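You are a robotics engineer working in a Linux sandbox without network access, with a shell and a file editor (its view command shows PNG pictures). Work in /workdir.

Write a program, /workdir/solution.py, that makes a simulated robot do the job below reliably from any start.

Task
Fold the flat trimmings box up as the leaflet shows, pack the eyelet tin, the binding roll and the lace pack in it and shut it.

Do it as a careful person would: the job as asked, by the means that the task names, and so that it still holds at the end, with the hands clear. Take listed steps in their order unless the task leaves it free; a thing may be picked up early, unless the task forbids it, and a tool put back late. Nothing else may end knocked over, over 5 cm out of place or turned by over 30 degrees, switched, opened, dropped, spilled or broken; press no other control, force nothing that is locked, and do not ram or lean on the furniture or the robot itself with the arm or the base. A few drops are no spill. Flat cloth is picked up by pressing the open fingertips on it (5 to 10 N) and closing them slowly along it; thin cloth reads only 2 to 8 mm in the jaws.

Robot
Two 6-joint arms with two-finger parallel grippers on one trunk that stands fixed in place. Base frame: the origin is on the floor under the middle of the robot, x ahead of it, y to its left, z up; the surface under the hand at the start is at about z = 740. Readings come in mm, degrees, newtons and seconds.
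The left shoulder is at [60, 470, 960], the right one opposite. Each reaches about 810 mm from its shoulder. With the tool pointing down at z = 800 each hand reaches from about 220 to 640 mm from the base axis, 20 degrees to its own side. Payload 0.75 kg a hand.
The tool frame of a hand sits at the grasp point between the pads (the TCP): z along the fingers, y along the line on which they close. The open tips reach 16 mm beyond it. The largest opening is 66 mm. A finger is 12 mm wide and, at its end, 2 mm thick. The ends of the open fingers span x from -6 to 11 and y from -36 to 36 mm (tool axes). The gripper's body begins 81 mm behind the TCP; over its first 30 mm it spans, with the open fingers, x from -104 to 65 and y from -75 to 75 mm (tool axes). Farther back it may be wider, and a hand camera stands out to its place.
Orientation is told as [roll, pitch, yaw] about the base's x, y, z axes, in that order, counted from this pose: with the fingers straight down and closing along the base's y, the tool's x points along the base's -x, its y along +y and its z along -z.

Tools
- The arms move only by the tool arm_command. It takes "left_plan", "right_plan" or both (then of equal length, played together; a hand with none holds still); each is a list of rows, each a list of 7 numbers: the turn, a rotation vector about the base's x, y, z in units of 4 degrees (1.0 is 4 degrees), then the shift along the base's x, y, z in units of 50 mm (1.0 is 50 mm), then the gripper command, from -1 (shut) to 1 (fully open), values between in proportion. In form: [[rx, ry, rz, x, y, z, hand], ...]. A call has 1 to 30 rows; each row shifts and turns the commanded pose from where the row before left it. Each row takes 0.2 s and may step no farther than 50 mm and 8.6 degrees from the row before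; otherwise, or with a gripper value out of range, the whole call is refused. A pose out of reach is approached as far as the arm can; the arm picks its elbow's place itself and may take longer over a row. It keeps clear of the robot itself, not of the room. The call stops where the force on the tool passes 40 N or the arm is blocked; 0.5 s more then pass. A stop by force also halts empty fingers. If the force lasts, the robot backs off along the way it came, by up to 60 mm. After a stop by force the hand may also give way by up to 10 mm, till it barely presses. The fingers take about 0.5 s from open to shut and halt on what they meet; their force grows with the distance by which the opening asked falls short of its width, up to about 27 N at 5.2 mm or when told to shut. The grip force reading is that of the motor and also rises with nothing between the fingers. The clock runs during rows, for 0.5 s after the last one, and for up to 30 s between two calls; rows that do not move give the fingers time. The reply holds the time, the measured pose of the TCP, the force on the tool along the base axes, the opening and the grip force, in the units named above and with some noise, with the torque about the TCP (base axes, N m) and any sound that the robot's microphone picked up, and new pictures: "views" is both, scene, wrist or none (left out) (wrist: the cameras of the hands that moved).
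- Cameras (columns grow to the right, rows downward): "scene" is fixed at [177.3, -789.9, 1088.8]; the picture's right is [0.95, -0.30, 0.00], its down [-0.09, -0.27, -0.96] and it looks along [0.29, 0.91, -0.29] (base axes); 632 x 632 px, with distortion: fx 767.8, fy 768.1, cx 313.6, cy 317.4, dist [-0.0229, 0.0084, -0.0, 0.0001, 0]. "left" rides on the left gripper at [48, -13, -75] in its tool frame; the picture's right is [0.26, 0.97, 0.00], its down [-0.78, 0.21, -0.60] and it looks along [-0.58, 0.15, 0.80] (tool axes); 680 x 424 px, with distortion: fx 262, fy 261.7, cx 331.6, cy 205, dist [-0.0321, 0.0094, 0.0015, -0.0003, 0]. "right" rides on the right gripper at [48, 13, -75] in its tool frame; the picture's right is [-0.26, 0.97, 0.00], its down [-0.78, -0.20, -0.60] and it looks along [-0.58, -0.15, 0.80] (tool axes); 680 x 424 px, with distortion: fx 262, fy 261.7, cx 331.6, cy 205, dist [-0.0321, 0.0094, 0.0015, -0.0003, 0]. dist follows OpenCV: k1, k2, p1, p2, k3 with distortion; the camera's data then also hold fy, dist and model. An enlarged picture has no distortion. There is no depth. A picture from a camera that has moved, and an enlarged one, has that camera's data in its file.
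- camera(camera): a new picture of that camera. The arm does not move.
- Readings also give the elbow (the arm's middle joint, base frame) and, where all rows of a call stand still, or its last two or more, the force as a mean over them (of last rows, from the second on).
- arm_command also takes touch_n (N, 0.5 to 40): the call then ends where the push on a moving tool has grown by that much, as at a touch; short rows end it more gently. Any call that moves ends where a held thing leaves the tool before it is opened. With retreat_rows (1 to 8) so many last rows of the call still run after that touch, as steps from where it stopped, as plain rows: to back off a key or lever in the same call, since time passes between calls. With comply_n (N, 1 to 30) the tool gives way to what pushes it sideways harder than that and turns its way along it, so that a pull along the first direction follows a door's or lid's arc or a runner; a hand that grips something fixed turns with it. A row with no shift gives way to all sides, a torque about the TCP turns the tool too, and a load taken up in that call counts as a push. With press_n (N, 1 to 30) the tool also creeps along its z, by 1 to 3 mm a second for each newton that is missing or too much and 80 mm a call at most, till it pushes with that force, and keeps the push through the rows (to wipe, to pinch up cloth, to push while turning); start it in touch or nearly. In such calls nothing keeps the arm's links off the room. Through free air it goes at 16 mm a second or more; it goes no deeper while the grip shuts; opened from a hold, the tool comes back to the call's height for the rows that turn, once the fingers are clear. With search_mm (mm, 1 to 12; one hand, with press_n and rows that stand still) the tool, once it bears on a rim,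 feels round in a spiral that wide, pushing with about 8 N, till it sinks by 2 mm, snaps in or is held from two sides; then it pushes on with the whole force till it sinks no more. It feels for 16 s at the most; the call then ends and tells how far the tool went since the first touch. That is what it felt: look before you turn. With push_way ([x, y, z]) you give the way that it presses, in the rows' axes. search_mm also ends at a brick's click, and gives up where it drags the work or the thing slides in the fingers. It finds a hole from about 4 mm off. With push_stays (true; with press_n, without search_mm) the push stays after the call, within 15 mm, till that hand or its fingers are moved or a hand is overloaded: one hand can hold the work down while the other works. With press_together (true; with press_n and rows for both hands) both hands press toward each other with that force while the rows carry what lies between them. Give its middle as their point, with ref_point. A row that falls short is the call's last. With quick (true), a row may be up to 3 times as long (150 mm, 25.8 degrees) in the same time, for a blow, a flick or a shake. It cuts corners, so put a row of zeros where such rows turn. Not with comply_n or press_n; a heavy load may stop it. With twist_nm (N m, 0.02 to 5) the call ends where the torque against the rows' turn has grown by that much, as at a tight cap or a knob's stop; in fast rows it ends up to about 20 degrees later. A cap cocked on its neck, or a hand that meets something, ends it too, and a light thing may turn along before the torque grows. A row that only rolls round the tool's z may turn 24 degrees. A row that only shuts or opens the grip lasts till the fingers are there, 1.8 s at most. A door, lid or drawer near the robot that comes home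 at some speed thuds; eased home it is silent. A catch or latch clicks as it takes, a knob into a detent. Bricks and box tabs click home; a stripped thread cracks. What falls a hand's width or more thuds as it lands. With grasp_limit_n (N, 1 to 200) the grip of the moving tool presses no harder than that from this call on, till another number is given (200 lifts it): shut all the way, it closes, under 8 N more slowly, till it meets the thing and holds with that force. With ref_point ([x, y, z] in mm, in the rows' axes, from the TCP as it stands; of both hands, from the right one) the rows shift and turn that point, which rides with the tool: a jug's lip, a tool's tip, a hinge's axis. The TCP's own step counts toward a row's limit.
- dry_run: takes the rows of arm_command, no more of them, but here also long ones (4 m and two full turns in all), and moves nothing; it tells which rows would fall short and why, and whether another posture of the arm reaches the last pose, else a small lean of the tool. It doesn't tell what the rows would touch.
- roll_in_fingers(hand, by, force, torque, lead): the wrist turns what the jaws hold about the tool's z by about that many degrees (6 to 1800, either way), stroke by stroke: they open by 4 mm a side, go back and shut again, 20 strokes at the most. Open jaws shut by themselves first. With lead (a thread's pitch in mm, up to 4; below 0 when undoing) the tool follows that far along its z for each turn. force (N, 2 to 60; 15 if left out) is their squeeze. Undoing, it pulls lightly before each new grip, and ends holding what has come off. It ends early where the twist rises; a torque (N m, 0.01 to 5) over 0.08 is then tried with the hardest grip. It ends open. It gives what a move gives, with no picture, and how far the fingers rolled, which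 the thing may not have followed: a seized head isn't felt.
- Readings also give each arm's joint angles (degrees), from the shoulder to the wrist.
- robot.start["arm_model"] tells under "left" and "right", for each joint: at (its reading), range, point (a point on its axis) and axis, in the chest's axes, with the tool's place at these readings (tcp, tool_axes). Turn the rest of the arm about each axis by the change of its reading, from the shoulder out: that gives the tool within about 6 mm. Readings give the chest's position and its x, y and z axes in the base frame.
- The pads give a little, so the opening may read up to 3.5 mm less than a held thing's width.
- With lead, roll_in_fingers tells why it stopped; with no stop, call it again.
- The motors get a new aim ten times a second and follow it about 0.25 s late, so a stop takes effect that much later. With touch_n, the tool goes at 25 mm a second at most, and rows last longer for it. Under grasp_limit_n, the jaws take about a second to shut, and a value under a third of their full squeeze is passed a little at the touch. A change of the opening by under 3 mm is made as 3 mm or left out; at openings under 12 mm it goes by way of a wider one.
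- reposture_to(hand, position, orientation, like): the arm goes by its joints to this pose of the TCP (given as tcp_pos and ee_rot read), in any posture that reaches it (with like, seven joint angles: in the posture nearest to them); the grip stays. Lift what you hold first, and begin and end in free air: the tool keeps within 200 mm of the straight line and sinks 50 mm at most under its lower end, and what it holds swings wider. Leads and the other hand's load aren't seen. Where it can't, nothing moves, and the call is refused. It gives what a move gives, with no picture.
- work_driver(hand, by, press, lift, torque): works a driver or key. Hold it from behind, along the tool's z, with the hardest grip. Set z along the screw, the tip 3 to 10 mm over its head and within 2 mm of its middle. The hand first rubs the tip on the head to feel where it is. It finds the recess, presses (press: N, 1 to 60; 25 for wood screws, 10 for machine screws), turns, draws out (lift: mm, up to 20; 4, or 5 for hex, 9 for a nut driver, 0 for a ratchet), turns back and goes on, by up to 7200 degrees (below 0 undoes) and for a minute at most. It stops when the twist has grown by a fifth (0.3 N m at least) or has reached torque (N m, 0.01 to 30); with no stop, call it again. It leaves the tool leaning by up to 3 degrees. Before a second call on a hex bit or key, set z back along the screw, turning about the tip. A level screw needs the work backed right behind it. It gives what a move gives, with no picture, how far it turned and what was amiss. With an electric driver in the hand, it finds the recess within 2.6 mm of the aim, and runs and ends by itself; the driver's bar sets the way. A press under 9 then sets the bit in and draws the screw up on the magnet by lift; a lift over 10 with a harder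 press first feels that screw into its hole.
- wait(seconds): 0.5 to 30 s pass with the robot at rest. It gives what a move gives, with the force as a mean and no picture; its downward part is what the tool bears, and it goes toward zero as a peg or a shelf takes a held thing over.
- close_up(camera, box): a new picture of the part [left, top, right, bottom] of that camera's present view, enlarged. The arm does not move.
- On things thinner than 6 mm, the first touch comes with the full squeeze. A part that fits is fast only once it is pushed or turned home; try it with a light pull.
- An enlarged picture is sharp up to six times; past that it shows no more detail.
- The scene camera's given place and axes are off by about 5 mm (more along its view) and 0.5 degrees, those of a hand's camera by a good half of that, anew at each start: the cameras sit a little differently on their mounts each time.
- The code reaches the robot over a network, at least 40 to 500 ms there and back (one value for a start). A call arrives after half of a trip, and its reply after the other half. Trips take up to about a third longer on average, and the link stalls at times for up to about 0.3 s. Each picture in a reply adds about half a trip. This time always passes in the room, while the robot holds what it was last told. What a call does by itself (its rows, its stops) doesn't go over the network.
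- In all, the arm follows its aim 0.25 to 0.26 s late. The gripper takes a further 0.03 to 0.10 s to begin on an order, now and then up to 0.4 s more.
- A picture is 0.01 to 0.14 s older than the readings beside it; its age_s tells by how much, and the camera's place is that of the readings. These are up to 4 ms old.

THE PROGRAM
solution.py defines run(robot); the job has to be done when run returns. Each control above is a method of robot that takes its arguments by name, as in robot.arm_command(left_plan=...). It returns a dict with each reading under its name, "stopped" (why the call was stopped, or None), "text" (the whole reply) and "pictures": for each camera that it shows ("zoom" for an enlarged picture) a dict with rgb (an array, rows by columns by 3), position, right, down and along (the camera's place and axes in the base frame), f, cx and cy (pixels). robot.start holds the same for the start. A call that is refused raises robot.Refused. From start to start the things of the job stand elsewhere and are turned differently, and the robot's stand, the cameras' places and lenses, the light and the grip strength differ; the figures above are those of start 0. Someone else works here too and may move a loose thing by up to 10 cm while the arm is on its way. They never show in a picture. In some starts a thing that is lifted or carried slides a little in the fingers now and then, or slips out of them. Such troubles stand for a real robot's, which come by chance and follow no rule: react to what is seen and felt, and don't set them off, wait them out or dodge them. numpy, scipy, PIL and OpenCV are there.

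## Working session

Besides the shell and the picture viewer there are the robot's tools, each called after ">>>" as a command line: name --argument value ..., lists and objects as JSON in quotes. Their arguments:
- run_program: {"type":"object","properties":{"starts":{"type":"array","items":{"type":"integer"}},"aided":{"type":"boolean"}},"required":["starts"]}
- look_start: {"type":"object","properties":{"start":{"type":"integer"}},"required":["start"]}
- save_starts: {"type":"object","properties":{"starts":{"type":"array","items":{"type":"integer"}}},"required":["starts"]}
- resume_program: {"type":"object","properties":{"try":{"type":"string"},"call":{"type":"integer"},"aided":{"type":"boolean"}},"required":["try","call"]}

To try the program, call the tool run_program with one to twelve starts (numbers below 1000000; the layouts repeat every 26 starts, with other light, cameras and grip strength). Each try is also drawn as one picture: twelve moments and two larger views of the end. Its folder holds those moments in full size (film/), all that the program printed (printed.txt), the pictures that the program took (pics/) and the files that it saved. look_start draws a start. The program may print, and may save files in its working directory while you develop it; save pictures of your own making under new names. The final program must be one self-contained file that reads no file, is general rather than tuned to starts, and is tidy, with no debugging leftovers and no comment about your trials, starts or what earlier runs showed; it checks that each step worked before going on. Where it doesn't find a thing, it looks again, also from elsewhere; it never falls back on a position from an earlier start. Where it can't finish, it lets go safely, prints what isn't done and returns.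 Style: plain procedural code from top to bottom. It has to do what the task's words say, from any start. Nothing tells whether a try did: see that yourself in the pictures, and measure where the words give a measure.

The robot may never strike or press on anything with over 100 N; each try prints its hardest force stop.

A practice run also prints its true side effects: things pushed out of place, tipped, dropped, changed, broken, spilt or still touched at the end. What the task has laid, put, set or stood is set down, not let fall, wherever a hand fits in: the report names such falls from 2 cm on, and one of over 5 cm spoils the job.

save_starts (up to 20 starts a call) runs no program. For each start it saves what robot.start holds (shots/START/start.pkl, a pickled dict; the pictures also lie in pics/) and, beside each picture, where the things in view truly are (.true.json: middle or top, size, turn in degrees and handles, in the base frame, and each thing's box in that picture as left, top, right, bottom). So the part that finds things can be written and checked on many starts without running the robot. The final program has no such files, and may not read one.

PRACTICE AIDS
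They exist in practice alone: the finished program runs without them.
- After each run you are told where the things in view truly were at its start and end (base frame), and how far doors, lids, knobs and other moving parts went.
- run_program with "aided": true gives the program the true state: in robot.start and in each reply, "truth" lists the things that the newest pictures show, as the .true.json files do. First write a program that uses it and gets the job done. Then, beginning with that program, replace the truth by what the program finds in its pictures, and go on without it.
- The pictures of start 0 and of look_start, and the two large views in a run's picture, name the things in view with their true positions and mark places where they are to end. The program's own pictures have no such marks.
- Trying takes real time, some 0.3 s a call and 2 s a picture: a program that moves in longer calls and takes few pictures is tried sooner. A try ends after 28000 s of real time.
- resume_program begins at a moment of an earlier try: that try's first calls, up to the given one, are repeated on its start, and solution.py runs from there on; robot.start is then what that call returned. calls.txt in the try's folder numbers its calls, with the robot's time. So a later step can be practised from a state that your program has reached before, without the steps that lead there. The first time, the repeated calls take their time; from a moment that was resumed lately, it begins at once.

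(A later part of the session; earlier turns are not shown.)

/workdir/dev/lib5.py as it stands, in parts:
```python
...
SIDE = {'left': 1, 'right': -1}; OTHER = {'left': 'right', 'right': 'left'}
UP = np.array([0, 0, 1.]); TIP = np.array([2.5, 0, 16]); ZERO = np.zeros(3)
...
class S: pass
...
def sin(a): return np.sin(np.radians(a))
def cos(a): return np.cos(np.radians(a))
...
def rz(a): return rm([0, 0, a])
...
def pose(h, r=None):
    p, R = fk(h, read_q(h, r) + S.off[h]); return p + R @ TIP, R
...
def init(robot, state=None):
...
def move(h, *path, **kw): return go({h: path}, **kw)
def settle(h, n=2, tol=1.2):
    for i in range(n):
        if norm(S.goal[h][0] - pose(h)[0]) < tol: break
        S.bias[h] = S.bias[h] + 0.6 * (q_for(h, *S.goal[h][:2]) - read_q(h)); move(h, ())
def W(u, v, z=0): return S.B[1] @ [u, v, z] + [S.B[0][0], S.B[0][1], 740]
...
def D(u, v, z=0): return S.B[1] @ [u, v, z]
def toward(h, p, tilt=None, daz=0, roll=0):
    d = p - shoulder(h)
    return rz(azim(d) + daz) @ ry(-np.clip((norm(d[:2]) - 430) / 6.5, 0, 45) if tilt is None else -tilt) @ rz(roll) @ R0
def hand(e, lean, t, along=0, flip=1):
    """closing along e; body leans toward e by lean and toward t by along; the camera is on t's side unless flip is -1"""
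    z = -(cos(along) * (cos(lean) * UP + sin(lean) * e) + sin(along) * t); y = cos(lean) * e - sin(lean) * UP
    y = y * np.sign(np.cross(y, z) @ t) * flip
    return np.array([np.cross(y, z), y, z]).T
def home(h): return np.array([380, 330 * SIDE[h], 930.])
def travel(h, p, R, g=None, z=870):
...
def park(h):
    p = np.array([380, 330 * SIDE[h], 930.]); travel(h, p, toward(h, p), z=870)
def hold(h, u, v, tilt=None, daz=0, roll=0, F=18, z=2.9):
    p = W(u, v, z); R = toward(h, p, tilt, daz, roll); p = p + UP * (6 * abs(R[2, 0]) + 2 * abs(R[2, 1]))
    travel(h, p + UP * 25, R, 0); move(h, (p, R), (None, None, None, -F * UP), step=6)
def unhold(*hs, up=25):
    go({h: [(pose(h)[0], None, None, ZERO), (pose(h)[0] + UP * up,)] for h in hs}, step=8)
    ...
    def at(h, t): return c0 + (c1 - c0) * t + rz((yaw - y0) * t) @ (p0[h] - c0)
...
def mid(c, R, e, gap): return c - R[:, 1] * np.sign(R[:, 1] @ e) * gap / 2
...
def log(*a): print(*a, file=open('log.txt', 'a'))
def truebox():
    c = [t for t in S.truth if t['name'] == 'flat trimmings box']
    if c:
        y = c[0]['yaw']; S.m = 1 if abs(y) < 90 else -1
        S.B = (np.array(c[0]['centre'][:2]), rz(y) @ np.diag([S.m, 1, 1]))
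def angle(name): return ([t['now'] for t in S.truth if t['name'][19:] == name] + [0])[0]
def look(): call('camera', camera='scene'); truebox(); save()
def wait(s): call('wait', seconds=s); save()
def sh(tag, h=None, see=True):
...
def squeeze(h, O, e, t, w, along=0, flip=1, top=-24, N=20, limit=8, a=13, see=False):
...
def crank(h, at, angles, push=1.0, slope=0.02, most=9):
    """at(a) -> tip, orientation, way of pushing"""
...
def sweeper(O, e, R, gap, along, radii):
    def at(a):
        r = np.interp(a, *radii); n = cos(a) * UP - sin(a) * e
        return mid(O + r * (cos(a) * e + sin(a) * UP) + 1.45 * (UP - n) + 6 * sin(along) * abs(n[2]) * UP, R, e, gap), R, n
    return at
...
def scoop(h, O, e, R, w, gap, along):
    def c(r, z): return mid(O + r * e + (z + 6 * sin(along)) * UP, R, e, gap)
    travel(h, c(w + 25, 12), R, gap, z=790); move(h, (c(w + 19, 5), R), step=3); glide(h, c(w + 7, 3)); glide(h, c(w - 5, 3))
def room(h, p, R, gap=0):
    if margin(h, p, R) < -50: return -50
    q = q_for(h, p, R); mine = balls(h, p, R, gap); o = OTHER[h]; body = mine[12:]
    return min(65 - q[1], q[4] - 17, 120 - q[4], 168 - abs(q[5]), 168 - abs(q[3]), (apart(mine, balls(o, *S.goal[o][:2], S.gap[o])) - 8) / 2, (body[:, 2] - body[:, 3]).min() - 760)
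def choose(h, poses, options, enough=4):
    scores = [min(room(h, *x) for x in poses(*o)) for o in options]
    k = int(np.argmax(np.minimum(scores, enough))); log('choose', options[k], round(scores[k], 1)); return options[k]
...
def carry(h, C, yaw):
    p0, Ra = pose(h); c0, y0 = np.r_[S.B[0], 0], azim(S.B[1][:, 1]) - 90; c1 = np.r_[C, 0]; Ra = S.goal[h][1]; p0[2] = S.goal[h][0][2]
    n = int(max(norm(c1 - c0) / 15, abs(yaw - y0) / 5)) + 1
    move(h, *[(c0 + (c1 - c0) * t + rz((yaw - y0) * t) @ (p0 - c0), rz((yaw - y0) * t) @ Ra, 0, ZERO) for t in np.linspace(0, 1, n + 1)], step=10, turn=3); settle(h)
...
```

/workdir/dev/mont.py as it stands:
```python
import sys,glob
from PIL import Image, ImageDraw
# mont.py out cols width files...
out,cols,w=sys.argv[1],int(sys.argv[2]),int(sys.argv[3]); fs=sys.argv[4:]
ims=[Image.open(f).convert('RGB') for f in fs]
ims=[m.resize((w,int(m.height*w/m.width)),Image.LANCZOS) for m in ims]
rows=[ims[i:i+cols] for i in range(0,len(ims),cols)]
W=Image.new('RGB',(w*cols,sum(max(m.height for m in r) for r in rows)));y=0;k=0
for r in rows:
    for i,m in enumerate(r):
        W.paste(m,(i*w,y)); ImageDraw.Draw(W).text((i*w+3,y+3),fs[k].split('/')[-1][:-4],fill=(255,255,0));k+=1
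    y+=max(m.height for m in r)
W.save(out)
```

```bash
cd /workdir; cat $(ls -d runs/* | tail -1)/log.txt | sed 's/array//g;s/np.float64//g' | grep -v leaned
```

```text
level 1.0938368022828588 742.4766504799912 744.7986328546705
351 pressed r [  11.9 -101.6    4.8] [   9.5 -165.6    2.7] err [-1.9 -0.2 -0.4] g 64.0 0.1 rfe=86 rbe=81 rs=90 lfe=89 ls=90 lbe=85 [404 -10 742  33   0]
352 closed r [  11.5 -104.2    4.4] [   9.9 -159.6    1.9] err [-1.9  0.1 -0.9] g 55.5 10.1 rfe=86 rbe=81 rs=90 lfe=89 ls=90 lbe=85 [404 -10 742  33   0]
353 shut r [  11.4 -104.3    4.4] [   9.8 -159.7    2. ] err [-2.  -0.  -0.8] g 55.5 7.7 rfe=86 rbe=81 rs=90 lfe=89 ls=90 lbe=85 [404 -10 742  33   0]
49.0
362 sq rfe=86 rbe=81 rs=90 wt=13 lfe=89 ls=90 lbe=85 [403 -11 742  32   0]
369 ((0, 13, 0), ([-0. ,  0.4,  0.8]), ([ 8.8, -4.2, -8.2])) r [   1.4 -162.6    2.1]  err [ 0.4 -3.3 -1.9] g 0.0 15.7 rfe=86 rbe=81 rs=90 wt=13 lfe=89 ls=90 lbe=85 [403 -10 741  32   0]
371 ((0, 29, 2), ([-0. ,  1.1,  2. ]), ([ 10.4,  -4.7, -10.7])) r [   0.5 -158.    11.2]  err [-0.4 -5.2 -3.1] g 0.0 15.6 rfe=86 rbe=81 rs=90 fw=3 wt=16 iw=2 lfe=89 ls=90 lbe=84 [403 -10 741  32   0]
373 ((0, 45, 4), ([-0. ,  2.5,  2.2]), ([ 9.1, -6.9, -8.8])) r [  -1.2 -153.7   21.7]  err [  0.6 -11.5  -0.6] g 0.0 15.6 rfe=86 rbe=81 rs=90 fw=5 wt=23 iw=5 lfe=89 ls=90 lbe=84 [403 -10 741  33   0]
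375 ((8, 54, 5), ([-0.1,  3.7,  1.5]), ([ 7.5, -8.2, -7.3])) r [   0.8 -140.2   38.4]  err [ 2.5 -9.1  1.6] g 0.0 15.8 rfe=86 rbe=81 rs=90 fw=10 wt=37 iw=12 lfe=89 ls=90 lbe=84 [403 -10 741  33   0]
377 ((15, 62, 6), ([-0.1,  3.8,  0.8]), ([11.8, -7.2, -6.7])) r [   1.  -121.4   48.6]  err [ 2.8 -1.3  1.7] g 0.0 15.7 rfe=86 rbe=81 rs=90 fw=17 wt=54 iw=12 lfe=89 ls=90 lbe=84 [403 -10 741  33   0]
379 ((30, 64, 6), ([-0.1,  3.3, -0.1]), ([12.7, -5.5, -6. ])) r [   0.5 -101.5   61.3] [   0.5 -105.7   57.6] err [2.3 4.1 2.4] g 5.6 0.0 rfe=86 rbe=81 rs=90 fw=36 wt=57 iw=11 lfe=89 ls=90 lbe=84 [403 -10 741  33   0]
381 ((45, 65, 6), ([-0. ,  2.7, -0.5]), ([10.9, -3.9, -5.9])) r [ -1.6 -84.1  67.1] [ -1.5 -90.9  61.4] err [0.2 5.2 1.1] g 8.9 0.0 rfe=87 rbe=81 rs=90 fw=54 wt=56 iw=9 lfe=89 ls=90 lbe=84 [403 -10 741  33   0]
383 ((55, 68, 7), ([-0. ,  2. , -1.1]), ([ 9.4, -3.1, -3.6])) r [ -1.7 -70.1  69.4] [ -1.5 -85.5  56.8] err [0.2 5.7 1.7] g 19.9 0.0 rfe=88 rbe=81 rs=89 fw=67 wt=54 iw=8 lfe=89 ls=90 lbe=84 [403 -10 741  33   0]
385 ((65, 70, 8), ([-0. ,  1.4, -1. ]), ([-7.7, -2.7,  9. ])) r [ -2.4 -59.2  66.5] [ -2.5 -82.9  47.7] err [-0.1  4.6  0. ] g 30.2 1.0 rfe=88 rbe=81 rs=89 fw=74 wt=60 iw=9 lfe=89 ls=90 lbe=84 [403  -9 741  33   0]
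387 ((68, 84, 9), ([-0. ,  0.7, -0.9]), ([-0.9, -1.4,  6.8])) r [ -2.6 -49.   58.2] [ -2.4 -81.   34.4] err [-0.2  5.4 -0.1] g 39.9 0.9 rfe=89 rbe=81 rs=89 fw=78 wt=74 iw=9 lfe=89 ls=90 lbe=84 [403  -9 741  33   0]
389 ((72, 98, 10), ([-0. ,  0.3, -0.9]), ([-5.8, -1. ,  7.3])) r [ -2.3 -44.8  48.4] [ -2.5 -84.4  20.5] err [-0.1  3.9  0.3] g 48.4 1.1 rfe=89 rbe=81 rs=89 fw=79 wt=90 iw=9 lfe=89 ls=90 lbe=84 [403  -9 741  33   0]
391 ((80, 93, 10), ([-0. ,  0.3, -0.2]), ([-1.2, -1.2,  6.5])) r [ -2.2 -42.9  46. ] [ -2.3 -82.4  18.4] err [ 0.1 -0.6 -1.8] g 48.1 0.4 rfe=89 rbe=81 rs=89 fw=82 wt=92 iw=9 lfe=89 ls=90 lbe=84 [403  -9 741  33   0]
393 ((88, 88, 10), ([-0. ,  0.6,  0.2]), ([-7.1, -2.1,  4.3])) r [ -2.  -39.5  45.1] [ -2.5 -76.6  19.1] err [ 0.  -2.5 -1. ] g 45.3 0.0 rfe=89 rbe=81 rs=89 fw=86 wt=90 iw=8 lfe=89 ls=90 lbe=84 [403  -9 741  33   0]
395 ((88, 90, 22), ([-0. ,  0.4, -0.8]), ([ 2.6, -1.1, -4. ])) r [ -0.8 -34.7  40.7] [ -0.7 -73.9  17.9] err [1.5 1.9 2.4] g 45.4 0.8 rfe=90 rbe=81 rs=90 fw=91 wt=93 iw=8 lfe=90 ls=90 lbe=84 [403  -9 741  33   0]
397 ((89, 92, 35), ([-0. ,  0.3, -2.1]), ([-1.6, -1.2,  1.4])) r [  0.1 -37.8  33.6] [ -0.1 -78.3  14.4] err [2.3 1.1 3.1] g 44.8 0.8 rfe=90 rbe=81 rs=90 fw=90 wt=98 iw=17 lfe=90 ls=90 lbe=84 [403  -9 741  33   0]
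399 ((89, 92, 44), ([ 0. , -0.1, -4.4]), ([-0.4,  0.3,  1.8])) r [  0.4 -37.2  31.2] [  0.7 -77.7  18.3] err [2.8 4.  5.9] g 42.5 0.6 rfe=90 rbe=81 rs=90 fw=91 wt=98 iw=21 lfe=90 ls=90 lbe=84 [403  -9 741  33   0]
401 ((89, 92, 52), ([ 0. , -0.6, -3.7]), ([-5.2,  0.1,  6.6])) r [ -1.5 -40.   19.2] [ -1.8 -81.9  11.3] err [ 0.7  3.  -1.6] g 42.6 1.4 rfe=90 rbe=81 rs=90 fw=91 wt=98 iw=42 lfe=90 ls=90 lbe=84 [403  -9 741  33   0]
403 ((89, 92, 57), ([ 0. , -1.1, -2.1]), ([-8.5, -2.1,  6.8])) r [ -2.2 -40.3  13. ] [ -2.4 -82.6   9.1] err [-0.   3.7 -3.6] g 42.5 0.8 rfe=90 rbe=81 rs=90 fw=91 wt=98 iw=49 lfe=90 ls=90 lbe=84 [403  -9 741  33   0]
405 ((89, 92, 62), ([ 0. , -1.6, -0.8]), ([-9.2, -1.5,  4.6])) r [ -2.2 -42.5   9.5] [ -2.2 -85.2   9.2] err [ 0.1  2.9 -3. ] g 42.7 1.6 rfe=90 rbe=81 rs=90 fw=90 wt=98 iw=54 lfe=90 ls=90 lbe=84 [403  -9 741  33   0]
407 ((89, 92, 62), ([ 0., -2.,  1.]), ([13.9,  8.2, -6.4])) r [ -3.9 -42.4   8.3] [ -3.8 -85.3   8.2] err [-1.6  2.9 -4.1] g 42.9 2.1 rfe=90 rbe=81 rs=90 fw=90 wt=98 iw=55 lfe=90 ls=90 lbe=84 [403  -9 741  33   0]
409 centred r [ -3.  -39.3  10.5] [ -2.4 -81.9  10.5] err [-0.5  6.8  1.5] g 42.6 0.4 rfe=90 rbe=81 rs=90 fw=89 wt=97 iw=51 lfe=90 ls=90 lbe=84 [403  -9 741  33   0]
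411 pinched r [ -2.5 -49.7  10.9] [ -2.4 -70.7  10.7] err [-0.2  7.1  1.8] g 21.0 20.0 rfe=90 rbe=81 rs=90 fw=88 wt=85 iw=79 lfe=90 ls=90 lbe=84 [403  -9 741  33   0]
413 light r [ -2.1 -52.6  10.9] [ -2.  -71.   10.8] err [0.2 5.6 1.8] g 18.4 5.7 rfe=90 rbe=81 rs=90 fw=88 wt=80 iw=86 lfe=90 ls=90 lbe=84 [403  -9 741  33   0]
415 open r [ -2.9 -47.7   8.4] [ -2.5 -78.5   8.4] err [-0.5  4.2 -0.6] g 30.8 0.8 rfe=90 rbe=81 rs=90 fw=88 wt=82 iw=78 lfe=90 ls=90 lbe=84 [403  -9 741  33   0]
417 released r [ -2.7 -47.   65.5] [ -2.8 -77.8  65.6] err [-0.   0.7 -2.9] g 30.8 0.2 rfe=87 rbe=81 rs=90 fw=52 wt=58 iw=44 lfe=90 ls=90 lbe=84 [403  -9 741  33   0]
```

```bash
cd /workdir/dev; cat > e47.py <<'E'
def run(robot):
    init(robot,'/workdir/runs/071_start15/state410.pkl'); truebox(); h='right'
    for k in range(4):
        move(h,(None,None,0),(),(),(),(),()); sh('pinched',h)
    log(S.r['text'])
    for k in range(3):
        move(h,(None,None,S.r[h+'_finger_gap']+4),(),(None,None,0),(),(),()); sh('again',h)
    move(h,(None,None,0),(),(),(),grasp_limit_n=4); sh('light',h)
    move(h,(None,None,30),(),grasp_limit_n=200); sh('open',h); move(h,(pose(h)[0]+60*UP,),step=10,views='both'); sh('released',h)
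E
cat lib5.py e47.py > ../solution.py
```

```text
(no output)
```

>>> resume_program --try "071_start15" --call 410 --aided true

```text
start 15: the program ran to its end; ended at 700 s after 20 calls; force stops 0; side effects: trim box is still touched; picture: runs/072_start15/film.png
truly, at the start (base frame, mm): flat trimmings box middle [474.0, -16.0, 741.0], turned -10.0 degrees; eyelet tin middle [379.0, 342.0, 748.0], turned -113.0 degrees; flat trimmings box inside top [475.0, -15.0, 743.0], turned -10.0 degrees; binding roll middle [629.0, 287.0, 748.0], turned 77.0 degrees; lace pack middle [426.0, -299.0, 748.0], turned 54.0 degrees; flat trimmings box lid flap middle [517.0, 238.0, 741.0], turned to 0.0 degrees (shut 90.0, open 0.0); flat trimmings box left lid wing middle [402.0, 177.0, 741.0], turned to 0.0 degrees (shut 90.0, open 0.0); flat trimmings box left front ear middle [348.0, -89.0, 741.0], turned to -0.0 degrees (shut 90.0, open 0.0); flat trimmings box lid middle [504.0, 158.0, 741.0], turned to 0.0 degrees (shut 90.0, open 0.0); flat trimmings box left side middle [363.0, 2.0, 741.0], turned to 0.0 degrees (shut 90.0, open 0.0); flat trimmings box front wall middle [459.0, -106.0, 741.0], turned to -0.0 degrees (shut 90.0, open 0.0); flat trimmings box wall top middle [455.0, -130.0, 741.0], turned to -0.0 degrees (shut 90.0, open 0.0); flat trimmings box inner wall middle [451.0, -154.0, 741.0], turned to 0.0 degrees (shut 90.0, open 0.0); flat trimmings box left back ear middle [378.0, 91.0, 741.0], turned to 0.0 degrees (shut 90.0, open 0.0); flat trimmings box back wall middle [489.0, 73.0, 741.0], turned to -0.0 degrees (shut 90.0, open 0.0); flat trimmings box right lid wing middle [606.0, 143.0, 741.0], turned to 0.0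 degrees (shut 90.0, open 0.0)
truly, at the end (base frame, mm): flat trimmings box middle [403.0, -9.0, 741.0], turned 33.0 degrees; eyelet tin middle [379.0, 342.0, 748.0], turned -113.0 degrees; flat trimmings box inside top [402.0, -8.0, 743.0], turned 33.0 degrees; binding roll middle [629.0, 287.0, 748.0], turned 77.0 degrees; lace pack middle [426.0, -299.0, 748.0], turned 54.0 degrees; flat trimmings box wall top middle [439.0, -65.0, 785.0], turned to 80.1 degrees (shut 90.0, open 0.0); flat trimmings box back wall middle [354.0, 67.0, 741.0], turned to 0.2 degrees (shut 90.0, open 0.0); flat trimmings box inner wall middle [437.0, -61.0, 765.0], turned to 98.8 degrees (shut 90.0, open 0.0); flat trimmings box front wall middle [441.0, -67.0, 763.0], turned to 89.4 degrees (shut 90.0, open 0.0); flat trimmings box right back ear middle [422.0, 86.0, 763.0], turned to 80.6 degrees (shut 90.0, open 0.0); flat trimmings box left back ear middle [310.0, 12.0, 763.0], turned to 84.5 degrees (shut 90.0, open 0.0); flat trimmings box left front ear middle [385.0, -99.0, 763.0], turned to 89.6 degrees (shut 90.0, open 0.0); flat trimmings box right side middle [480.0, 40.0, 763.0], turned to 90.3 degrees (shut 90.0, open 0.0); flat trimmings box left side middle [326.0, -59.0, 763.0], turned to 90.3 degrees (shut 90.0, open 0.0); flat trimmings box lid middle [308.0, 139.0, 742.0], turned to -0.2 degrees (shut 90.0, open 0.0); flat trimmings box right lid wing middle [393.0, 197.0, 742.0], turned to 0.1 degrees (shut 90.0, open 0.0)
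truly, parts that move: flat trimmings box lid flap turns from 90 (shut) to 0 (open) degrees: 0 at the start, 0 to 0 on the way, 0 at the end; flat trimmings box left lid wing turns from 90 (shut) to 0 (open) degrees: 0 at the start, 0 to 0 on the way, -0 at the end; flat trimmings box left front ear turns from 90 (shut) to 0 (open) degrees: -0 at the start, -0 to 90 on the way, 89.6 at the end; flat trimmings box lid turns from 90 (shut) to 0 (open) degrees: 0 at the start, -0.2 to 0 on the way, -0.2 at the end; flat trimmings box left side turns from 90 (shut) to 0 (open) degrees: 0 at the start, 0 to 90.4 on the way, 90.3 at the end; flat trimmings box front wall turns from 90 (shut) to 0 (open) degrees: -0 at the start, -0.2 to 90.6 on the way, 89.4 at the end; flat trimmings box wall top turns from 90 (shut) to 0 (open) degrees: -0 at the start, -0 to 98.6 on the way, 80.1 at the end; flat trimmings box inner wall turns from 90 (shut) to 0 (open) degrees: 0 at the start, -1 to 108.8 on the way, 98.8 at the end
```

```bash
cd /workdir; cat $(ls -d runs/* | tail -1)/log.txt | sed 's/array//g;s/np.float64//g' | grep -v leaned | cut -c1-220
```

```text
412 pinched r [ -2.  -55.5  10.8] [ -2.  -70.5  10.7] err [0.2 4.3 1.7] g 15.0 20.2 rfe=90 rbe=81 rs=90 fw=89 wt=74 iw=97 lfe=90 ls=90 lbe=84 [403  -9 741  33   0]
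414 pinched r [ -1.5 -61.9  10.5] [ -1.5 -70.3  10.5] err [0.8 1.3 1.5] g 8.4 19.8 rfe=90 rbe=81 rs=90 fw=90 wt=71 iw=109 lfe=90 ls=90 lbe=84 [403  -9 741  33   0]
416 pinched r [ -1.4 -61.9  10.5] [ -1.4 -70.3  10.5] err [0.9 1.3 1.5] g 8.4 19.4 rfe=90 rbe=81 rs=90 fw=90 wt=72 iw=108 lfe=90 ls=90 lbe=84 [403  -9 741  33   0]
418 pinched r [ -1.9 -61.3  10.4] [ -1.9 -69.7  10.4] err [1.2 1.3 1.4] g 8.4 19.5 rfe=90 rbe=81 rs=90 fw=90 wt=72 iw=108 lfe=90 ls=90 lbe=84 [404  -9 741  33   0]
time_s: 686.0
left_tcp_pos: [385.6, 29.7, 760.7]
left_ee_rot: [-20.2, 1.9, 38.3]
left_wrist_force: [0.1, -0.4, 19.6]
left_mean force: [0.81, -1.64, 19.46]
left_torque: [-0.09, -0.02, -0.04]
left_finger_gap: 0.0
left_gripper_force: 15.6
left_joint angles: [53.0, 42.8, 0.0, 86.9, 2.7, 30.1, 89.4]
left_elbow: [208.9, 272.0, 1140.0]
right_tcp_pos: [435.2, -67.2, 765.3]
right_ee_rot: [-2.5, -25.1, 37.3]
right_wrist_force: [-2.6, -2.9, 9.7]
right_mean force: [-3.09, -2.81, 11.37]
right_torque: [0.15, -0.11, -0.04]
right_finger_gap: 8.4
right_gripper_force: 19.5
right_joint angles: [49.8, 41.7, 0.0, 89.6, -18.0, 25.8, 27.7]
right_elbow: [217.1, -282.9, 1144.0]
right joints allow a turn about the tool's z of: [150.0, -200.0]
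chest position: [-0.5, -0.1, 959.9]
chest axes: [[1.0, 0.0, 0.0005], [0.0, 1.0, 0.0001], [-0.0005, -0.0001, 1.0]]
stops so far: 1, the hardest at 40 N
420 again r [ -4.4 -61.3   5.1] [ -4.4 -69.7   5.2] err [-1.4  1.3 -3.8] g 8.4 20.0 rfe=90 rbe=81 rs=90 fw=90 wt=78 iw=103 lfe=90 ls=90 lbe=84 [404  -9 741  33   0]
422 again r [ -2.5 -61.3   6.5] [ -2.4 -69.7   6.5] err [ 0.6  1.3 -2.5] g 8.4 20.1 rfe=90 rbe=81 rs=90 fw=90 wt=79 iw=101 lfe=90 ls=90 lbe=84 [404  -9 742  33   0]
SOUND heard: click, click
424 again r [ -2.8 -61.8   7.1] [ -2.8 -70.2   7.1] err [-0.6  1.4 -1.9] g 8.4 20.1 rfe=90 rbe=81 rs=90 fw=90 wt=80 iw=100 lfe=90 ls=90 lbe=84 [403  -9 741  33   0]
426 light r [ -3.3 -61.4   7.4] [ -3.3 -70.5   7.4] err [-1.1  1.4 -1.6] g 9.1 4.9 rfe=90 rbe=81 rs=90 fw=90 wt=80 iw=100 lfe=90 ls=90 lbe=84 [403  -9 742  33   0]
428 open r [ -2.9 -52.2   7.6] [ -2.7 -82.3   7.7] err [-0.6  0.1 -1.3] g 30.1 0.1 rfe=90 rbe=81 rs=90 fw=89 wt=80 iw=99 lfe=90 ls=90 lbe=84 [403  -9 741  33   0]
430 released r [ -3.3 -52.6  65.4] [ -3.3 -82.7  65.4] err [-0.5 -0.4 -2.3] g 30.1 0.0 rfe=90 rbe=81 rs=90 fw=89 wt=80 iw=99 lfe=90 ls=90 lbe=84 [403  -9 741  33   0]
```

```bash
cd /workdir; grep -l pinch_fold dev/e*.py; for f in $(grep -l pinch_fold dev/e*.py); do tail -5 $f | cut -c1-250; done; grep -l "wing\|lw=" runs/*/log.txt; for r in $(grep -l "rest" runs/0[34]*/log.txt); do echo $r $(grep -c leaned $r); done
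```

```text
dev/e27.py
dev/e31.py
dev/e32.py
dev/e34.py
    init(robot,'/workdir/runs/043_start15/state222.pkl'); truebox()
    h='right'; e=D(0,-1); t=D(-1,0)
    unhold('left'); park('left')
    O=W(0,-118.8)
    pinch_fold(h,O,e,t,41.2,15,1); sh('rest',h)
    grab('left',1,35,6); sh('grabbed','left'); truebox()
    fold_ear('right',1,-1); travel('right',W(-110,-120,70),S.goal['right'][1]); let_go('left'); look()
    hold('left',0,45,roll=90,F=18)
    fold_ear('right',-1,-1); unhold('left'); park('left'); look()
    pinch_fold('right',W(0,-118.8),D(0,-1),D(-1,0),41.2,20,1)
    init(robot,'/workdir/runs/052_start15/state195.pkl'); truebox()
    park('right'); let_go('left'); look()
    grab('left',-1,35,6); sh('grabbed','left'); truebox()
    fold_ear('right',-1,-1); park('right'); let_go('left'); park('left'); look(); sh('ears')
    pinch_fold('right',W(0,-118.8),D(0,-1),D(-1,0),41.2,20,1)
    along,flip=choose(h,lambda a,f:[at(k,a,f)[:3] for k in (0,4,7,9,11)],[(a,f) for a in (0,10,15,20,25,30) for f in (1,-1)],2)
    move(h,at(0,along,flip)[:3],step=10)
    if follow(h,[at(k,along,flip) for k in np.arange(1,11.1,0.5)],6):
        move(h,(W(0,-65.7,20),hand(e,0,t,along,flip),0,ZERO),(),(),views='both'); sh('pinched',h)
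        move(h,(None,None,30),(),(pose(h)[0]+50*UP,),step=10,views='both'); sh('released',h)
runs/034_start15/log.txt 1
runs/035_start15/log.txt 1
runs/036_start15/log.txt 1
runs/037_start15/log.txt 0
runs/040_start15/log.txt 5
runs/041_start15/log.txt 0
runs/042_start15/log.txt 0
runs/043_start15/log.txt 0
runs/044_start15/log.txt 5
runs/046_start15/log.txt 6
runs/047_start15/log.txt 12
runs/049_start15/log.txt 0
```

```bash
cd /workdir; ls runs/072_start15/pics | tail -8; python3 dev/mont.py /tmp/m.png 2 760 $(ls runs/072_start15/pics/*_scene.png | tail -1) $(ls runs/072_start15/pics/*_right.png | tail -1)
```

```text
484_scene.json
484_scene.png
485_right.json
485_right.png
485_scene.json
485_scene.png
486_scene.json
486_scene.png
```

View /tmp/m.png

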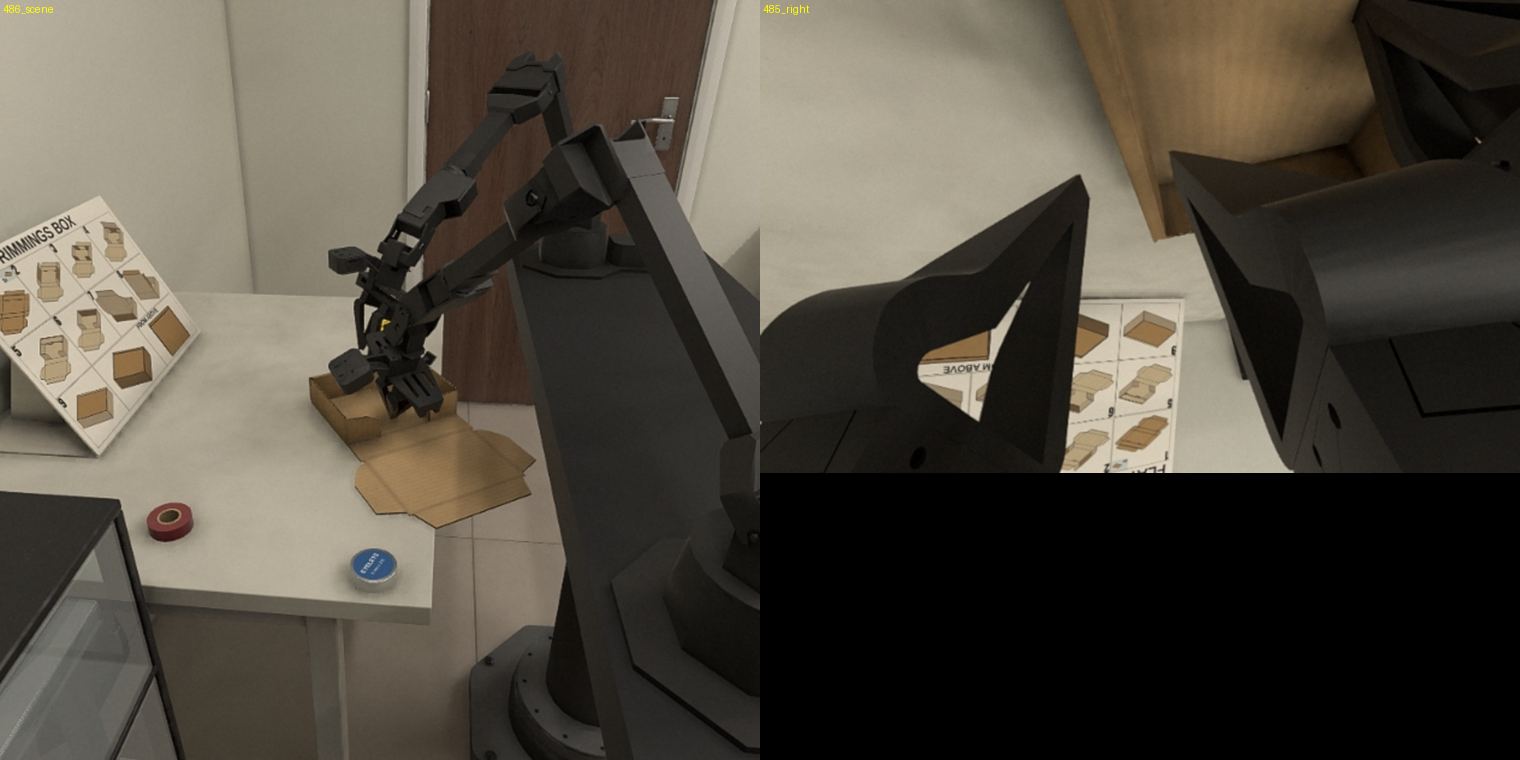

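```bash
cd /workdir; for r in 040 044 046 047 050 053; do echo == $r; grep -h "leaned\|rest\|level" runs/${r}_start15/log.txt | sed 's/array//g;s/np.float64//g' | cut -c1-170 | tail -7; done; cat dev/e25.py | head -40; cat dev/e26.py | head -40
```

```text
== 040
76 leaned l [128.2  25.3  20.4] [83.7 25.2  3.8] err [1.9 2.  0.5] g 47.5 7.4 ls=77 rs=28 [432   6 741  29   0]
77 leaned l [126.8  26.8  22.1] [90.7 26.5  3.5] err [ 5.9  3.8 -1.3] g 40.6 9.7 ls=77 rs=30 [431   6 741  29   0]
107 rest ls=77 rs=80 [428   5 741  30   0]
124 rest r [-58.1 -76.4  73.2]  err [ 4.8  2.2 10. ] g 0.0 0.0 ls=68 rs=80 lfe=-2 [422  -7 741  29   0]
139 rest r [123.1 -71.7  71.3]  err [  7.1 -12.6   7.2] g 0.0 0.0 ls=68 rs=68 lfe=-2 [409 -18 742  23   0]
158 rest l [-71.4  50.6 118.4]  err [ -7.5 -33.6  52.4] g 0.0 15.6 ls=68 rs=68 [409 -19 741  23   0]
173 rest l [ 94.5  66.7 118.3]  err [ -6.  -38.6  52.6] g 0.0 15.6 ls=68 rs=68 [408 -19 741  23   0]
== 044
level 2.1237635303699625 740.8933522775262 743.6110758850485
235 leaned r [  -2.9 -107.8    3.2] [  -3.8 -158.6    2.9] err [-0.5  0.2 -0.3] g 50.8 6.6 ls=73 rs=75 lbe=83 rbe=84 lfe=72 rfe=68 [427   3 741  31   0]
236 leaned r [  -2.8 -107.5    3.1] [  -3.6 -157.7    8.4] err [-0.4  0.5 -0.4] g 50.5 7.5 ls=73 rs=75 lbe=83 rbe=84 lfe=72 rfe=68 [427   3 741  31   0]
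237 leaned r [  -2.9 -107.4    3.3] [  -3.6 -156.3   13.8] err [-0.4  0.5 -0.4] g 50.0 6.6 ls=73 rs=75 lbe=83 rbe=84 lfe=72 rfe=68 [427   3 741  31   0]
238 leaned r [  -2.8 -107.2    3.2] [  -3.6 -154.2   18.9] err [-0.4  0.4 -0.5] g 49.6 7.8 ls=73 rs=75 lbe=83 rbe=84 lfe=72 rfe=68 [427   3 741  31   0]
239 leaned r [  -2.7 -107.1    3.6] [  -3.4 -151.8   24. ] err [-0.2 -0.  -0.1] g 49.1 6.5 ls=73 rs=75 lbe=83 rbe=84 lfe=72 rfe=68 [427   3 741  31   0]
273 rest r [  -0.3 -158.4   84.5] [  -0.1 -185.    70.4] err [-0.  -0.5 -0.2] g 30.2 0.0 ls=70 rs=70 lbe=83 fw=45 rbe=83 wt=5 lfe=72 rfe=68 iw=5 [426   5 741  31   0]
== 046
233 leaned r [  -0.6 -100.6    3.9] [  -1.9 -158.7   10.1] err [-0.5  0.6 -0.5] g 58.4 8.0 ls=73 rs=75 lbe=83 rbe=83 wt=6 lfe=72 rfe=68 iw=6 [427   3 741  31   0]
235 leaned r [  -0.4 -100.6    3.9] [  -1.7 -156.9   17.1] err [-0.3  0.6 -0.5] g 57.8 7.8 ls=73 rs=75 lbe=83 rbe=83 wt=11 lfe=72 rfe=68 iw=10 [427   3 742  31   0]
237 leaned r [  -0.3 -100.3    3.9] [  -1.5 -153.9   22.9] err [-0.2  0.7 -0.8] g 56.9 7.9 ls=73 rs=75 lbe=83 rbe=83 wt=16 lfe=72 rfe=68 iw=14 [427   3 742  31   0]
239 leaned r [  -0.4 -100.1    4. ] [  -1.6 -149.9   29.1] err [-0.3  0.9 -0.5] g 55.8 7.4 ls=73 rs=75 lbe=83 rbe=83 wt=25 lfe=72 rfe=68 iw=14 [427   3 742  31   0]
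241 leaned r [  -0.2 -100.1    4.1] [  -1.4 -145.6   34.3] err [-0.1  0.5 -0.3] g 54.6 7.5 ls=73 rs=75 lbe=83 rbe=83 wt=33 lfe=72 rfe=68 iw=14 [427   3 742  31   0]
243 leaned r [  -0.1 -100.8    4.1] [  -1.2 -140.6   38.2] err [ 0.1 -0.1 -0.3] g 52.4 7.5 ls=73 rs=75 lbe=83 rbe=83 wt=41 lfe=72 rfe=68 iw=14 [427   3 742  31   0]
267 rest r [  -1.6 -129.1   61.2] [  -2.9 -189.5   61. ] err [1.9 0.2 1.5] g 60.4 0.1 ls=73 rs=75 lbe=82 rbe=83 wt=12 lfe=72 rfe=68 [414  26 742  32   0]
== 047
266 leaned r [  -0.5 -117.3    4. ] [  -1.2 -154.5   12.8] err [-0.3 -0.1 -0.3] g 38.2 7.6 ls=73 rs=75 lbe=83 rbe=83 lfe=72 rfe=68 iw=36 [427   3 742  31   0]
268 leaned r [  -0.3 -116.6    4.1] [  -1.  -150.1   20.7] err [-0.1  0.4 -0.6] g 37.4 8.1 ls=73 rs=75 lbe=83 rbe=83 wt=2 lfe=72 rfe=68 iw=49 [427   3 742  31   0]
270 leaned r [   0.1 -116.3    4. ] [  -0.6 -144.    27.5] err [ 0.3  0.7 -0.7] g 36.3 8.2 ls=73 rs=75 lbe=83 rbe=83 wt=2 lfe=72 rfe=68 iw=64 [427   3 742  31   0]
281 leaned r [  -0.1 -118.4    4. ] [  -0.7 -152.1   11.8] err [ 0.2 -1.2 -0.3] g 34.6 7.7 ls=73 rs=75 lbe=83 rbe=83 lfe=72 rfe=68 iw=43 [427   3 742  31   0]
283 leaned r [  -0.2 -117.7    4. ] [  -0.8 -147.9   19. ] err [ 0.1 -0.6 -0.6] g 33.7 8.0 ls=73 rs=75 lbe=83 rbe=83 lfe=72 rfe=68 iw=57 [427   3 742  31   0]
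285 leaned r [   0.3 -117.9    4.2] [  -0.3 -142.7   25.1] err [ 0.6 -0.9 -0.6] g 32.5 6.2 ls=73 rs=75 lbe=83 rbe=83 lfe=72 rfe=68 iw=71 [427   3 742  31   0]
291 rest r [   0.4 -115.5   57.7] [   0.6 -165.9   57.6] err [ 1.1  1.2 -1.3] g 50.4 0.1 ls=73 rs=75 lbe=83 rbe=83 lfe=72 rfe=68 iw=35 [427   3 742  31   0]
== 050
82 leaned l [131.6  28.3   6.6] [78.5 27.4  2.7] err [-0.6  2.2 -0.1] g 53.2 7.2 lfe=-13 ls=86 lbe=-13 [432   9 742  29   0]
83 leaned l [130.9  28.2  11.2] [78.8 27.3  2.9] err [-0.5  2.1 -0. ] g 52.8 6.6 lfe=-13 ls=86 lbe=-13 [432   9 742  29   0]
84 leaned l [129.2  28.2  15.8] [78.6 27.2  3.1] err [-0.8  2.1  0.2] g 52.2 6.9 lfe=-13 ls=86 lbe=-13 [432   9 742  29   0]
85 leaned l [127.4  28.2  20.2] [78.5 27.3  3.4] err [-0.8  2.1  0.3] g 51.7 7.4 lfe=-13 ls=86 lbe=-13 [432   9 742  29   0]
86 leaned l [125.3  28.   24.1] [78.5 27.   3.6] err [-0.8  1.9  0.4] g 51.1 6.4 lfe=-13 ls=86 lbe=-13 [432   9 742  29   0]
87 leaned l [122.7  27.9  27.4] [78.4 27.   3.4] err [-0.9  1.8  0. ] g 50.4 6.8 lfe=-13 ls=86 lbe=-13 [432   9 742  29   0]
117 rest rs=82 lfe=-12 ls=86 lbe=-12 [430   9 741  29   0]
== 053
226 rest r [ -39.4 -114.3   48.8]  err [-0.  -1.2 -0.9] g 0.0 15.5 rfe=84 rbe=84 rs=82 lfe=80 ls=90 lbe=80 [432   9 741  30   0]
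level 2.338848273016814 742.3141558755063 744.7612078186362
244 leaned r [   0.4 -121.8   11.6]  err [-3.3  2.7 -6.3] g 0.0 3.7 rfe=84 rbe=84 rs=82 iw=9 lfe=80 ls=92 lbe=80 [432   0 742  30   0]
251 leaned r [   4.8 -117.     4.5] [   4.9 -145.4   30.4] err [-1.  -6.7 -0.5] g 38.5 8.3 rfe=84 rbe=84 rs=82 wt=3 iw=48 lfe=78 ls=87 lbe=80 [432   0 742  29   0]
259 leaned r [   5.4 -117.4    4.4] [   5.2 -144.7   29.1] err [-0.6 -7.3 -0.6] g 36.9 7.6 rfe=84 rbe=83 rs=82 wt=2 iw=60 lfe=78 ls=87 lbe=80 [432   0 741  29   0]
262 rest rfe=84 rbe=83 rs=82 iw=27 lfe=78 ls=87 lbe=80 [432   2 742  29   0]
def run(robot):
    init(robot,'/workdir/runs/043_start15/state222.pkl'); truebox()
    h='right'; e=D(0,-1); t=D(-1,0)
    unhold('left'); hold('left',0,35,roll=90,F=20)
    O=W(0,-118.8)
    along, flip = choose(h, lambda a, f: [(O + 15 * e + 12 * UP, hand(e, l, t, a, f), 60) for l in (3, -28)], [(a, f) for a in (0,10, 15, 20, 25, 30) for f in (1,-1)])
    log(squeeze(h, O, e, t, 41.2, along, flip, -26, limit=8)); sh('squeezed',h)
    O=W(0,-69); rad=([0,20,45,90],[85,81,68,45])
    lean, along, flip = choose(h, lambda l, a, f: [(mid(O + 116 * e + 8 * UP, hand(e, l, t, a, f), e, 30), hand(e, l, t, a, f), 30)] + [sweeper(O, e, hand(e, l, t, a, f), 30, a, rad)(x)[:2] + (30,) for x in (10, 45, 80)], [(l, a, f) for l in (28, 20) for a in (0, 10, -10, 20, 25, 30, 35, 40) for f in (1, -1)])
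    R = hand(e, lean, t, along, flip); scoop(h, O, e, R, 91, 30, abs(along)); sh('scooped',h)
    at = sweeper(O, e, R, 30, abs(along), rad); S.verbose=1
    f = crank(h, at, [5, 10, 18, 27, 36, 45, 55, 65, 75, 85],1,0.01); wait(3); sh(('top', round(f, 1)), h)
    move(h, *[at(a)[:2] + (None, ZERO) for a in (70,50)], (at(50)[0] + 70 * e+20*UP,), step=8); sh('rest',h)
def follow(h, path, most=6, gain=0.6):
    F = ZERO
    for p, R, g, push, tag in path:
        move(h, (p, R, g, F + push), step=5, turn=4)
        F = F + gain * stiffness(h) @ (p - pose(h)[0]); F = F * min(1, most / norm(F))
        if S.verbose: sh((tag, (S.B[1].T @ F).round(1)), h)
def run(robot):
    init(robot,'/workdir/runs/044_start15/state273.pkl'); truebox()
    h='right'; e=D(0,-1); t=D(-1,0); S.verbose=1
    key=np.array([(30,3,35,40),(45,5,35,40),(65,15,35,40),(85,27,35,40),(90,40,35,40),(90,55,28,38),(90,70,15,27),(90,80,5,19),(90,86,0,14)],float)
    def at(k,along=10,flip=1):
        f,c,lean,gap=[np.interp(k,range(len(key)),x) for x in key.T]
        d=lambda a: cos(a)*e+sin(a)*UP
        B=W(0,-69,1.45)+43.1*d(f)+6.7*d(f+c)+25*d(f+2*c)-(1.45+2*cos(min(c*1.5,90)))*d(f+2*c+90)
        R=hand(e,lean,t,along,flip)
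        return mid(B,R,-e,gap),R,gap,0*UP,(round(f),round(c))
    along,flip=choose(h,lambda a,f:[at(k,a,f)[:3] for k in (0,4,6,8)],[(a,f) for a in (0,10,15,20,25,30) for f in (1,-1)])
    move(h,at(0,along,flip)[:3],step=10)
    follow(h,[at(k,along,flip) for k in np.arange(1,8.1,0.5)])
    move(h,(None,None,0,ZERO),(),(),views='both'); sh('pinched',h); log(S.r['text'])
    move(h,(None,None,30),(),(pose(h)[0]+50*UP,),step=10,views='both'); sh('released',h)
```

```bash
cd /workdir/dev; cat > t10.py <<'E'
exec(open('lib5.py').read())
import itertools
def log(*a): pass
S.off={h:np.zeros(6) for h in SIDE}; S.gap={h:0 for h in SIDE}; S.m=1
def setbox(x,y,yaw): S.B=(np.array([x,y]),rz(yaw))
def parked(h): S.goal[h]=[home(h),toward(h,home(h)),ZERO]
S.goal={}
def panel(h,O,e,t,w,top,spots):
    o=OTHER[h]; parked(o)
    sq=max((min(room(h,O+15*e+12*UP,hand(e,l,t,a,f),56) for l in (7,-32)),a,f) for a in (-30,-20,-10,0,10,20,30,35) for f in (1,-1))
    rad=([0,30,60,130],[w-6,w-7,w-10,w-10]); best=(-99,)
    for spot in spots:
      for roll in (0,90*SIDE[o]):
        p=W(*spot,3); R=toward(o,p,roll=roll); parked(h); hm=room(o,p,R); S.goal[o]=[p,R,ZERO]
        if hm<best[0]: continue
        for l,a,f in itertools.product((22,),(-30,-15,0,15,25,35),(1,-1)):
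            R=hand(e,l,t,a,f)
            m=min([hm,room(h,mid(O+(w+25)*e+8*UP,R,e,30),R,30)]+[room(h,*sweeper(O,e,R,30,abs(a),rad)(x)[:2],30) for x in (90,top)])
            if m>best[0]: best=(m,spot,roll,a,f)
    return round(sq[0]),sq[1:],round(best[0]),best[1:]
if __name__=='__main__':
  for edge in (325,):
    for yaw in (10,20,30,40):
      for ly in (-30,20,70,120):
        lx=edge+15+122*cos(yaw); c=np.array([lx,ly])-176*np.array([-sin(yaw),cos(yaw)]); setbox(*c,yaw)
        print(yaw,c.round(),'near',panel('right',W(-87,178),D(-1,0),D(0,-1),35.2,160,[(30,200),(40,170)]),'far',panel('left',W(87,195),D(1,0),D(0,1),35.2,160,[(-20,150),(0,135)]),'flap',panel('left',W(20,240),D(0,1),D(-1,0),34.6,115,[(0,155)]))
E
time python3 t10.py
```

```text
10 [ 491. -203.] near (10, (35, -1), -1, ((30, 200), 90, 0, -1)) far (-9, (35, -1), -50, ((-20, 150), 0, -30, 1)) flap (-50, (35, 1), 3, ((0, 155), -90, 0, 1))
10 [ 491. -153.] near (3, (35, -1), 2, ((30, 200), 90, 15, -1)) far (-9, (30, 1), -50, ((-20, 150), 0, -30, 1)) flap (0, (35, -1), 9, ((0, 155), -90, -15, 1))
10 [ 491. -103.] near (-6, (35, -1), 0, ((30, 200), 90, 15, -1)) far (-1, (20, 1), -50, ((-20, 150), 0, -30, 1)) flap (9, (35, -1), 6, ((0, 155), 0, -15, 1))
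10 [491. -53.] near (-50, (35, 1), 3, ((30, 200), 90, 25, -1)) far (1, (10, 1), -9, ((-20, 150), 0, 35, -1)) flap (9, (20, 1), 3, ((0, 155), -90, -30, 1))
20 [ 515. -195.] near (7, (35, -1), 6, ((30, 200), 0, 35, -1)) far (1, (30, 1), -50, ((-20, 150), 0, -30, 1)) flap (-50, (35, 1), 9, ((0, 155), -90, -15, 1))
20 [ 515. -145.] near (0, (35, -1), 3, ((30, 200), 0, 35, -1)) far (2, (20, 1), -4, ((-20, 150), 0, 35, -1)) flap (-5, (35, -1), 9, ((0, 155), -90, -15, 1))
20 [515. -95.] near (-14, (35, -1), 3, ((30, 200), 90, 15, -1)) far (4, (20, 1), 2, ((-20, 150), 0, 35, -1)) flap (6, (35, -1), 6, ((0, 155), 0, -30, 1))
20 [515. -45.] near (-50, (35, 1), 2, ((30, 200), 90, 25, -1)) far (9, (10, 1), 5, ((-20, 150), 0, 35, 1)) flap (13, (30, -1), 3, ((0, 155), -90, -30, 1))
30 [ 534. -182.] near (4, (35, -1), 10, ((30, 200), 0, 35, -1)) far (8, (30, 1), 4, ((-20, 150), 0, 35, -1)) flap (-50, (35, 1), 9, ((0, 155), -90, -15, 1))
30 [ 534. -132.] near (-4, (35, -1), 11, ((30, 200), 0, 35, -1)) far (11, (20, 1), 9, ((-20, 150), 0, 35, -1)) flap (-11, (35, -1), 9, ((0, 155), 0, -30, 1))
30 [534. -82.] near (-50, (35, 1), 9, ((30, 200), 0, 35, -1)) far (11, (10, 1), 8, ((-20, 150), 0, 25, 1)) flap (3, (35, -1), 6, ((0, 155), 0, -30, 1))
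30 [534. -32.] near (-50, (35, 1), 7, ((30, 200), 90, 35, -1)) far (16, (10, 1), 5, ((-20, 150), 0, 15, 1)) flap (11, (30, -1), 3, ((0, 155), 0, -30, 1))
40 [ 547. -165.] near (1, (35, -1), 11, ((30, 200), 0, 35, -1)) far (10, (30, 1), 11, ((-20, 150), 0, 35, 1)) flap (-50, (35, 1), 13, ((0, 155), -90, -30, 1))
40 [ 547. -115.] near (-9, (35, -1), 14, ((30, 200), 90, 35, -1)) far (17, (20, 1), 12, ((-20, 150), 0, 25, 1)) flap (-50, (35, 1), 9, ((0, 155), -90, -30, 1))
40 [547. -65.] near (-50, (35, 1), 12, ((30, 200), 90, 35, -1)) far (18, (10, 1), 8, ((-20, 150), 0, 15, 1)) flap (0, (30, 1), 6, ((0, 155), 0, -30, 1))
40 [547. -15.] near (-50, (35, 1), 7, ((30, 200), 90, 25, -1)) far (22, (10, 1), 5, ((-20, 150), 0, 0, 1)) flap (10, (20, -1), 4, ((0, 155), 0, -30, 1))
real	0m4.774s
user	0m4.622s
sys	0m0.133s
```

```bash
cd /workdir/dev; cat >> lib5.py <<'E'
def fold_panel(h, O, e, t, w, top, spot, name):
    if abs(angle(name)) < 8:
        best = None
        for k in SIDE:
            m = max((min(min(room(k, O + 15 * e + 12 * UP, hand(e, l, t, a, f), 56) for l in (7, -34)), 8) - a / 20, a, f) for a in (0, 10, 20, 30) for f in (1, -1)); 
            for tt in (t, -t):
                m = max((min(min(room(k, O + 15 * e + 12 * UP, hand(e, l, tt, a, f), 56) for l in (7, -34)), 8) - a / 20, a, f) for a in (0, 10, 20, 30) for f in (1, -1))
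                if best is None or m[0] > best[0][0]: best = m, k, tt
        (m, along, flip), k, tt = best; log('squeeze by', k, m, along, flip)
        log(squeeze(k, O, e, tt, w, along, flip, -34, a=11)); park(k); look(); sh('squeezed')
    o = OTHER[h]; rad = ([0, 30, 60, 130], [w - 6, w - 7, w - 10, w - 10]); best = None; keep = S.goal[o]
    for roll in (0, 90 * SIDE[o]):
        p = W(*spot, 3); S.goal[o] = [p, toward(o, p, roll=roll), ZERO]; S.gap[o], g0 = 0, S.gap[o]
        for tt in (t, -t):
          for a in (0, 10, 20, 25, 30, 35):
            for f in (1, -1):
                R = hand(e, 22, tt, a, f)
                m = min([8, room(h, mid(O + (w + 25) * e + 8 * UP, R, e, 30), R, 30)] + [room(h, *sweeper(O, e, R, 30, a, rad)(x)[:2], 30) for x in (90, top)]) - a / 30
                if best is None or m > best[0]: best = m, roll, R, a, f
        S.gap[o] = g0
    S.goal[o] = keep; m, roll, R, along, f = best; log('crank', m, roll, along, f)
    travel(h, O + 70 * e + 60 * UP, R, 30, z=830); hold(o, *spot, F=20, roll=roll)
    scoop(h, O, e, R, w, 30, along); at = sweeper(O, e, R, 30, along, rad)
    f = crank(h, at, [8, 18, 30, 45, 60, 75, 90, *range(105, top - 4, 12), top - 4, top, top]); wait(3); sh(('top', round(f, 1)), h)
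    move(h, *[at(a)[:2] + (None, ZERO) for a in range(top - 20, int(0.62 * top) - 28, -12)], step=8); move(h, (S.goal[h][0] + 40 * UP,)); park(h); unhold(o); park(o); look(); sh('rest', None, False)
def grab_front(h):
    p = W(0, -65.7, 25); e = D(0, -1); t = D(-1, 0)
    along, flip = choose(h, lambda a, f: [(p, hand(e, 0, t, a, f), 30)], [(a, f) for a in (20, 25, 30, 15, 10) for f in (1, -1)], 6)
    R = hand(e, 0, t, along, flip); travel(h, p + 45 * UP, R, 32, z=830); settle(h); move(h, (p, R), step=8); move(h, (None, None, 0), (), (), grasp_limit_n=200)
def release(h): move(h, (pose(h)[0], None, None, ZERO), (None, None, 32), (), (pose(h)[0] + 50 * UP,), step=12)
E
cat > e48.py <<'E'
def run(robot):
    init(robot,'/workdir/runs/072_start15/state430.pkl'); truebox(); h='right'
    p=W(0,-65.7,46); R=hand(D(-1,0),20,D(0,1),0,1)
    travel(h,p+15*UP,R,0,z=800); settle(h); move(h,(p,),(None,None,None,-26*UP),(),(),step=5); sh('top',h); unhold(h); sh('rest'); park(h); unhold('left'); park('left'); look()
    grab_front(h); carry(h,(530,-82),30); release(h); park(h); look(); sh('moved')
    fold_panel('right',W(-87,180),D(-1,0),D(0,-1),35.2,163,(30,200),'left lid wing')
E
cat lib5.py e48.py > ../solution.py
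```

```text
(no output)
```

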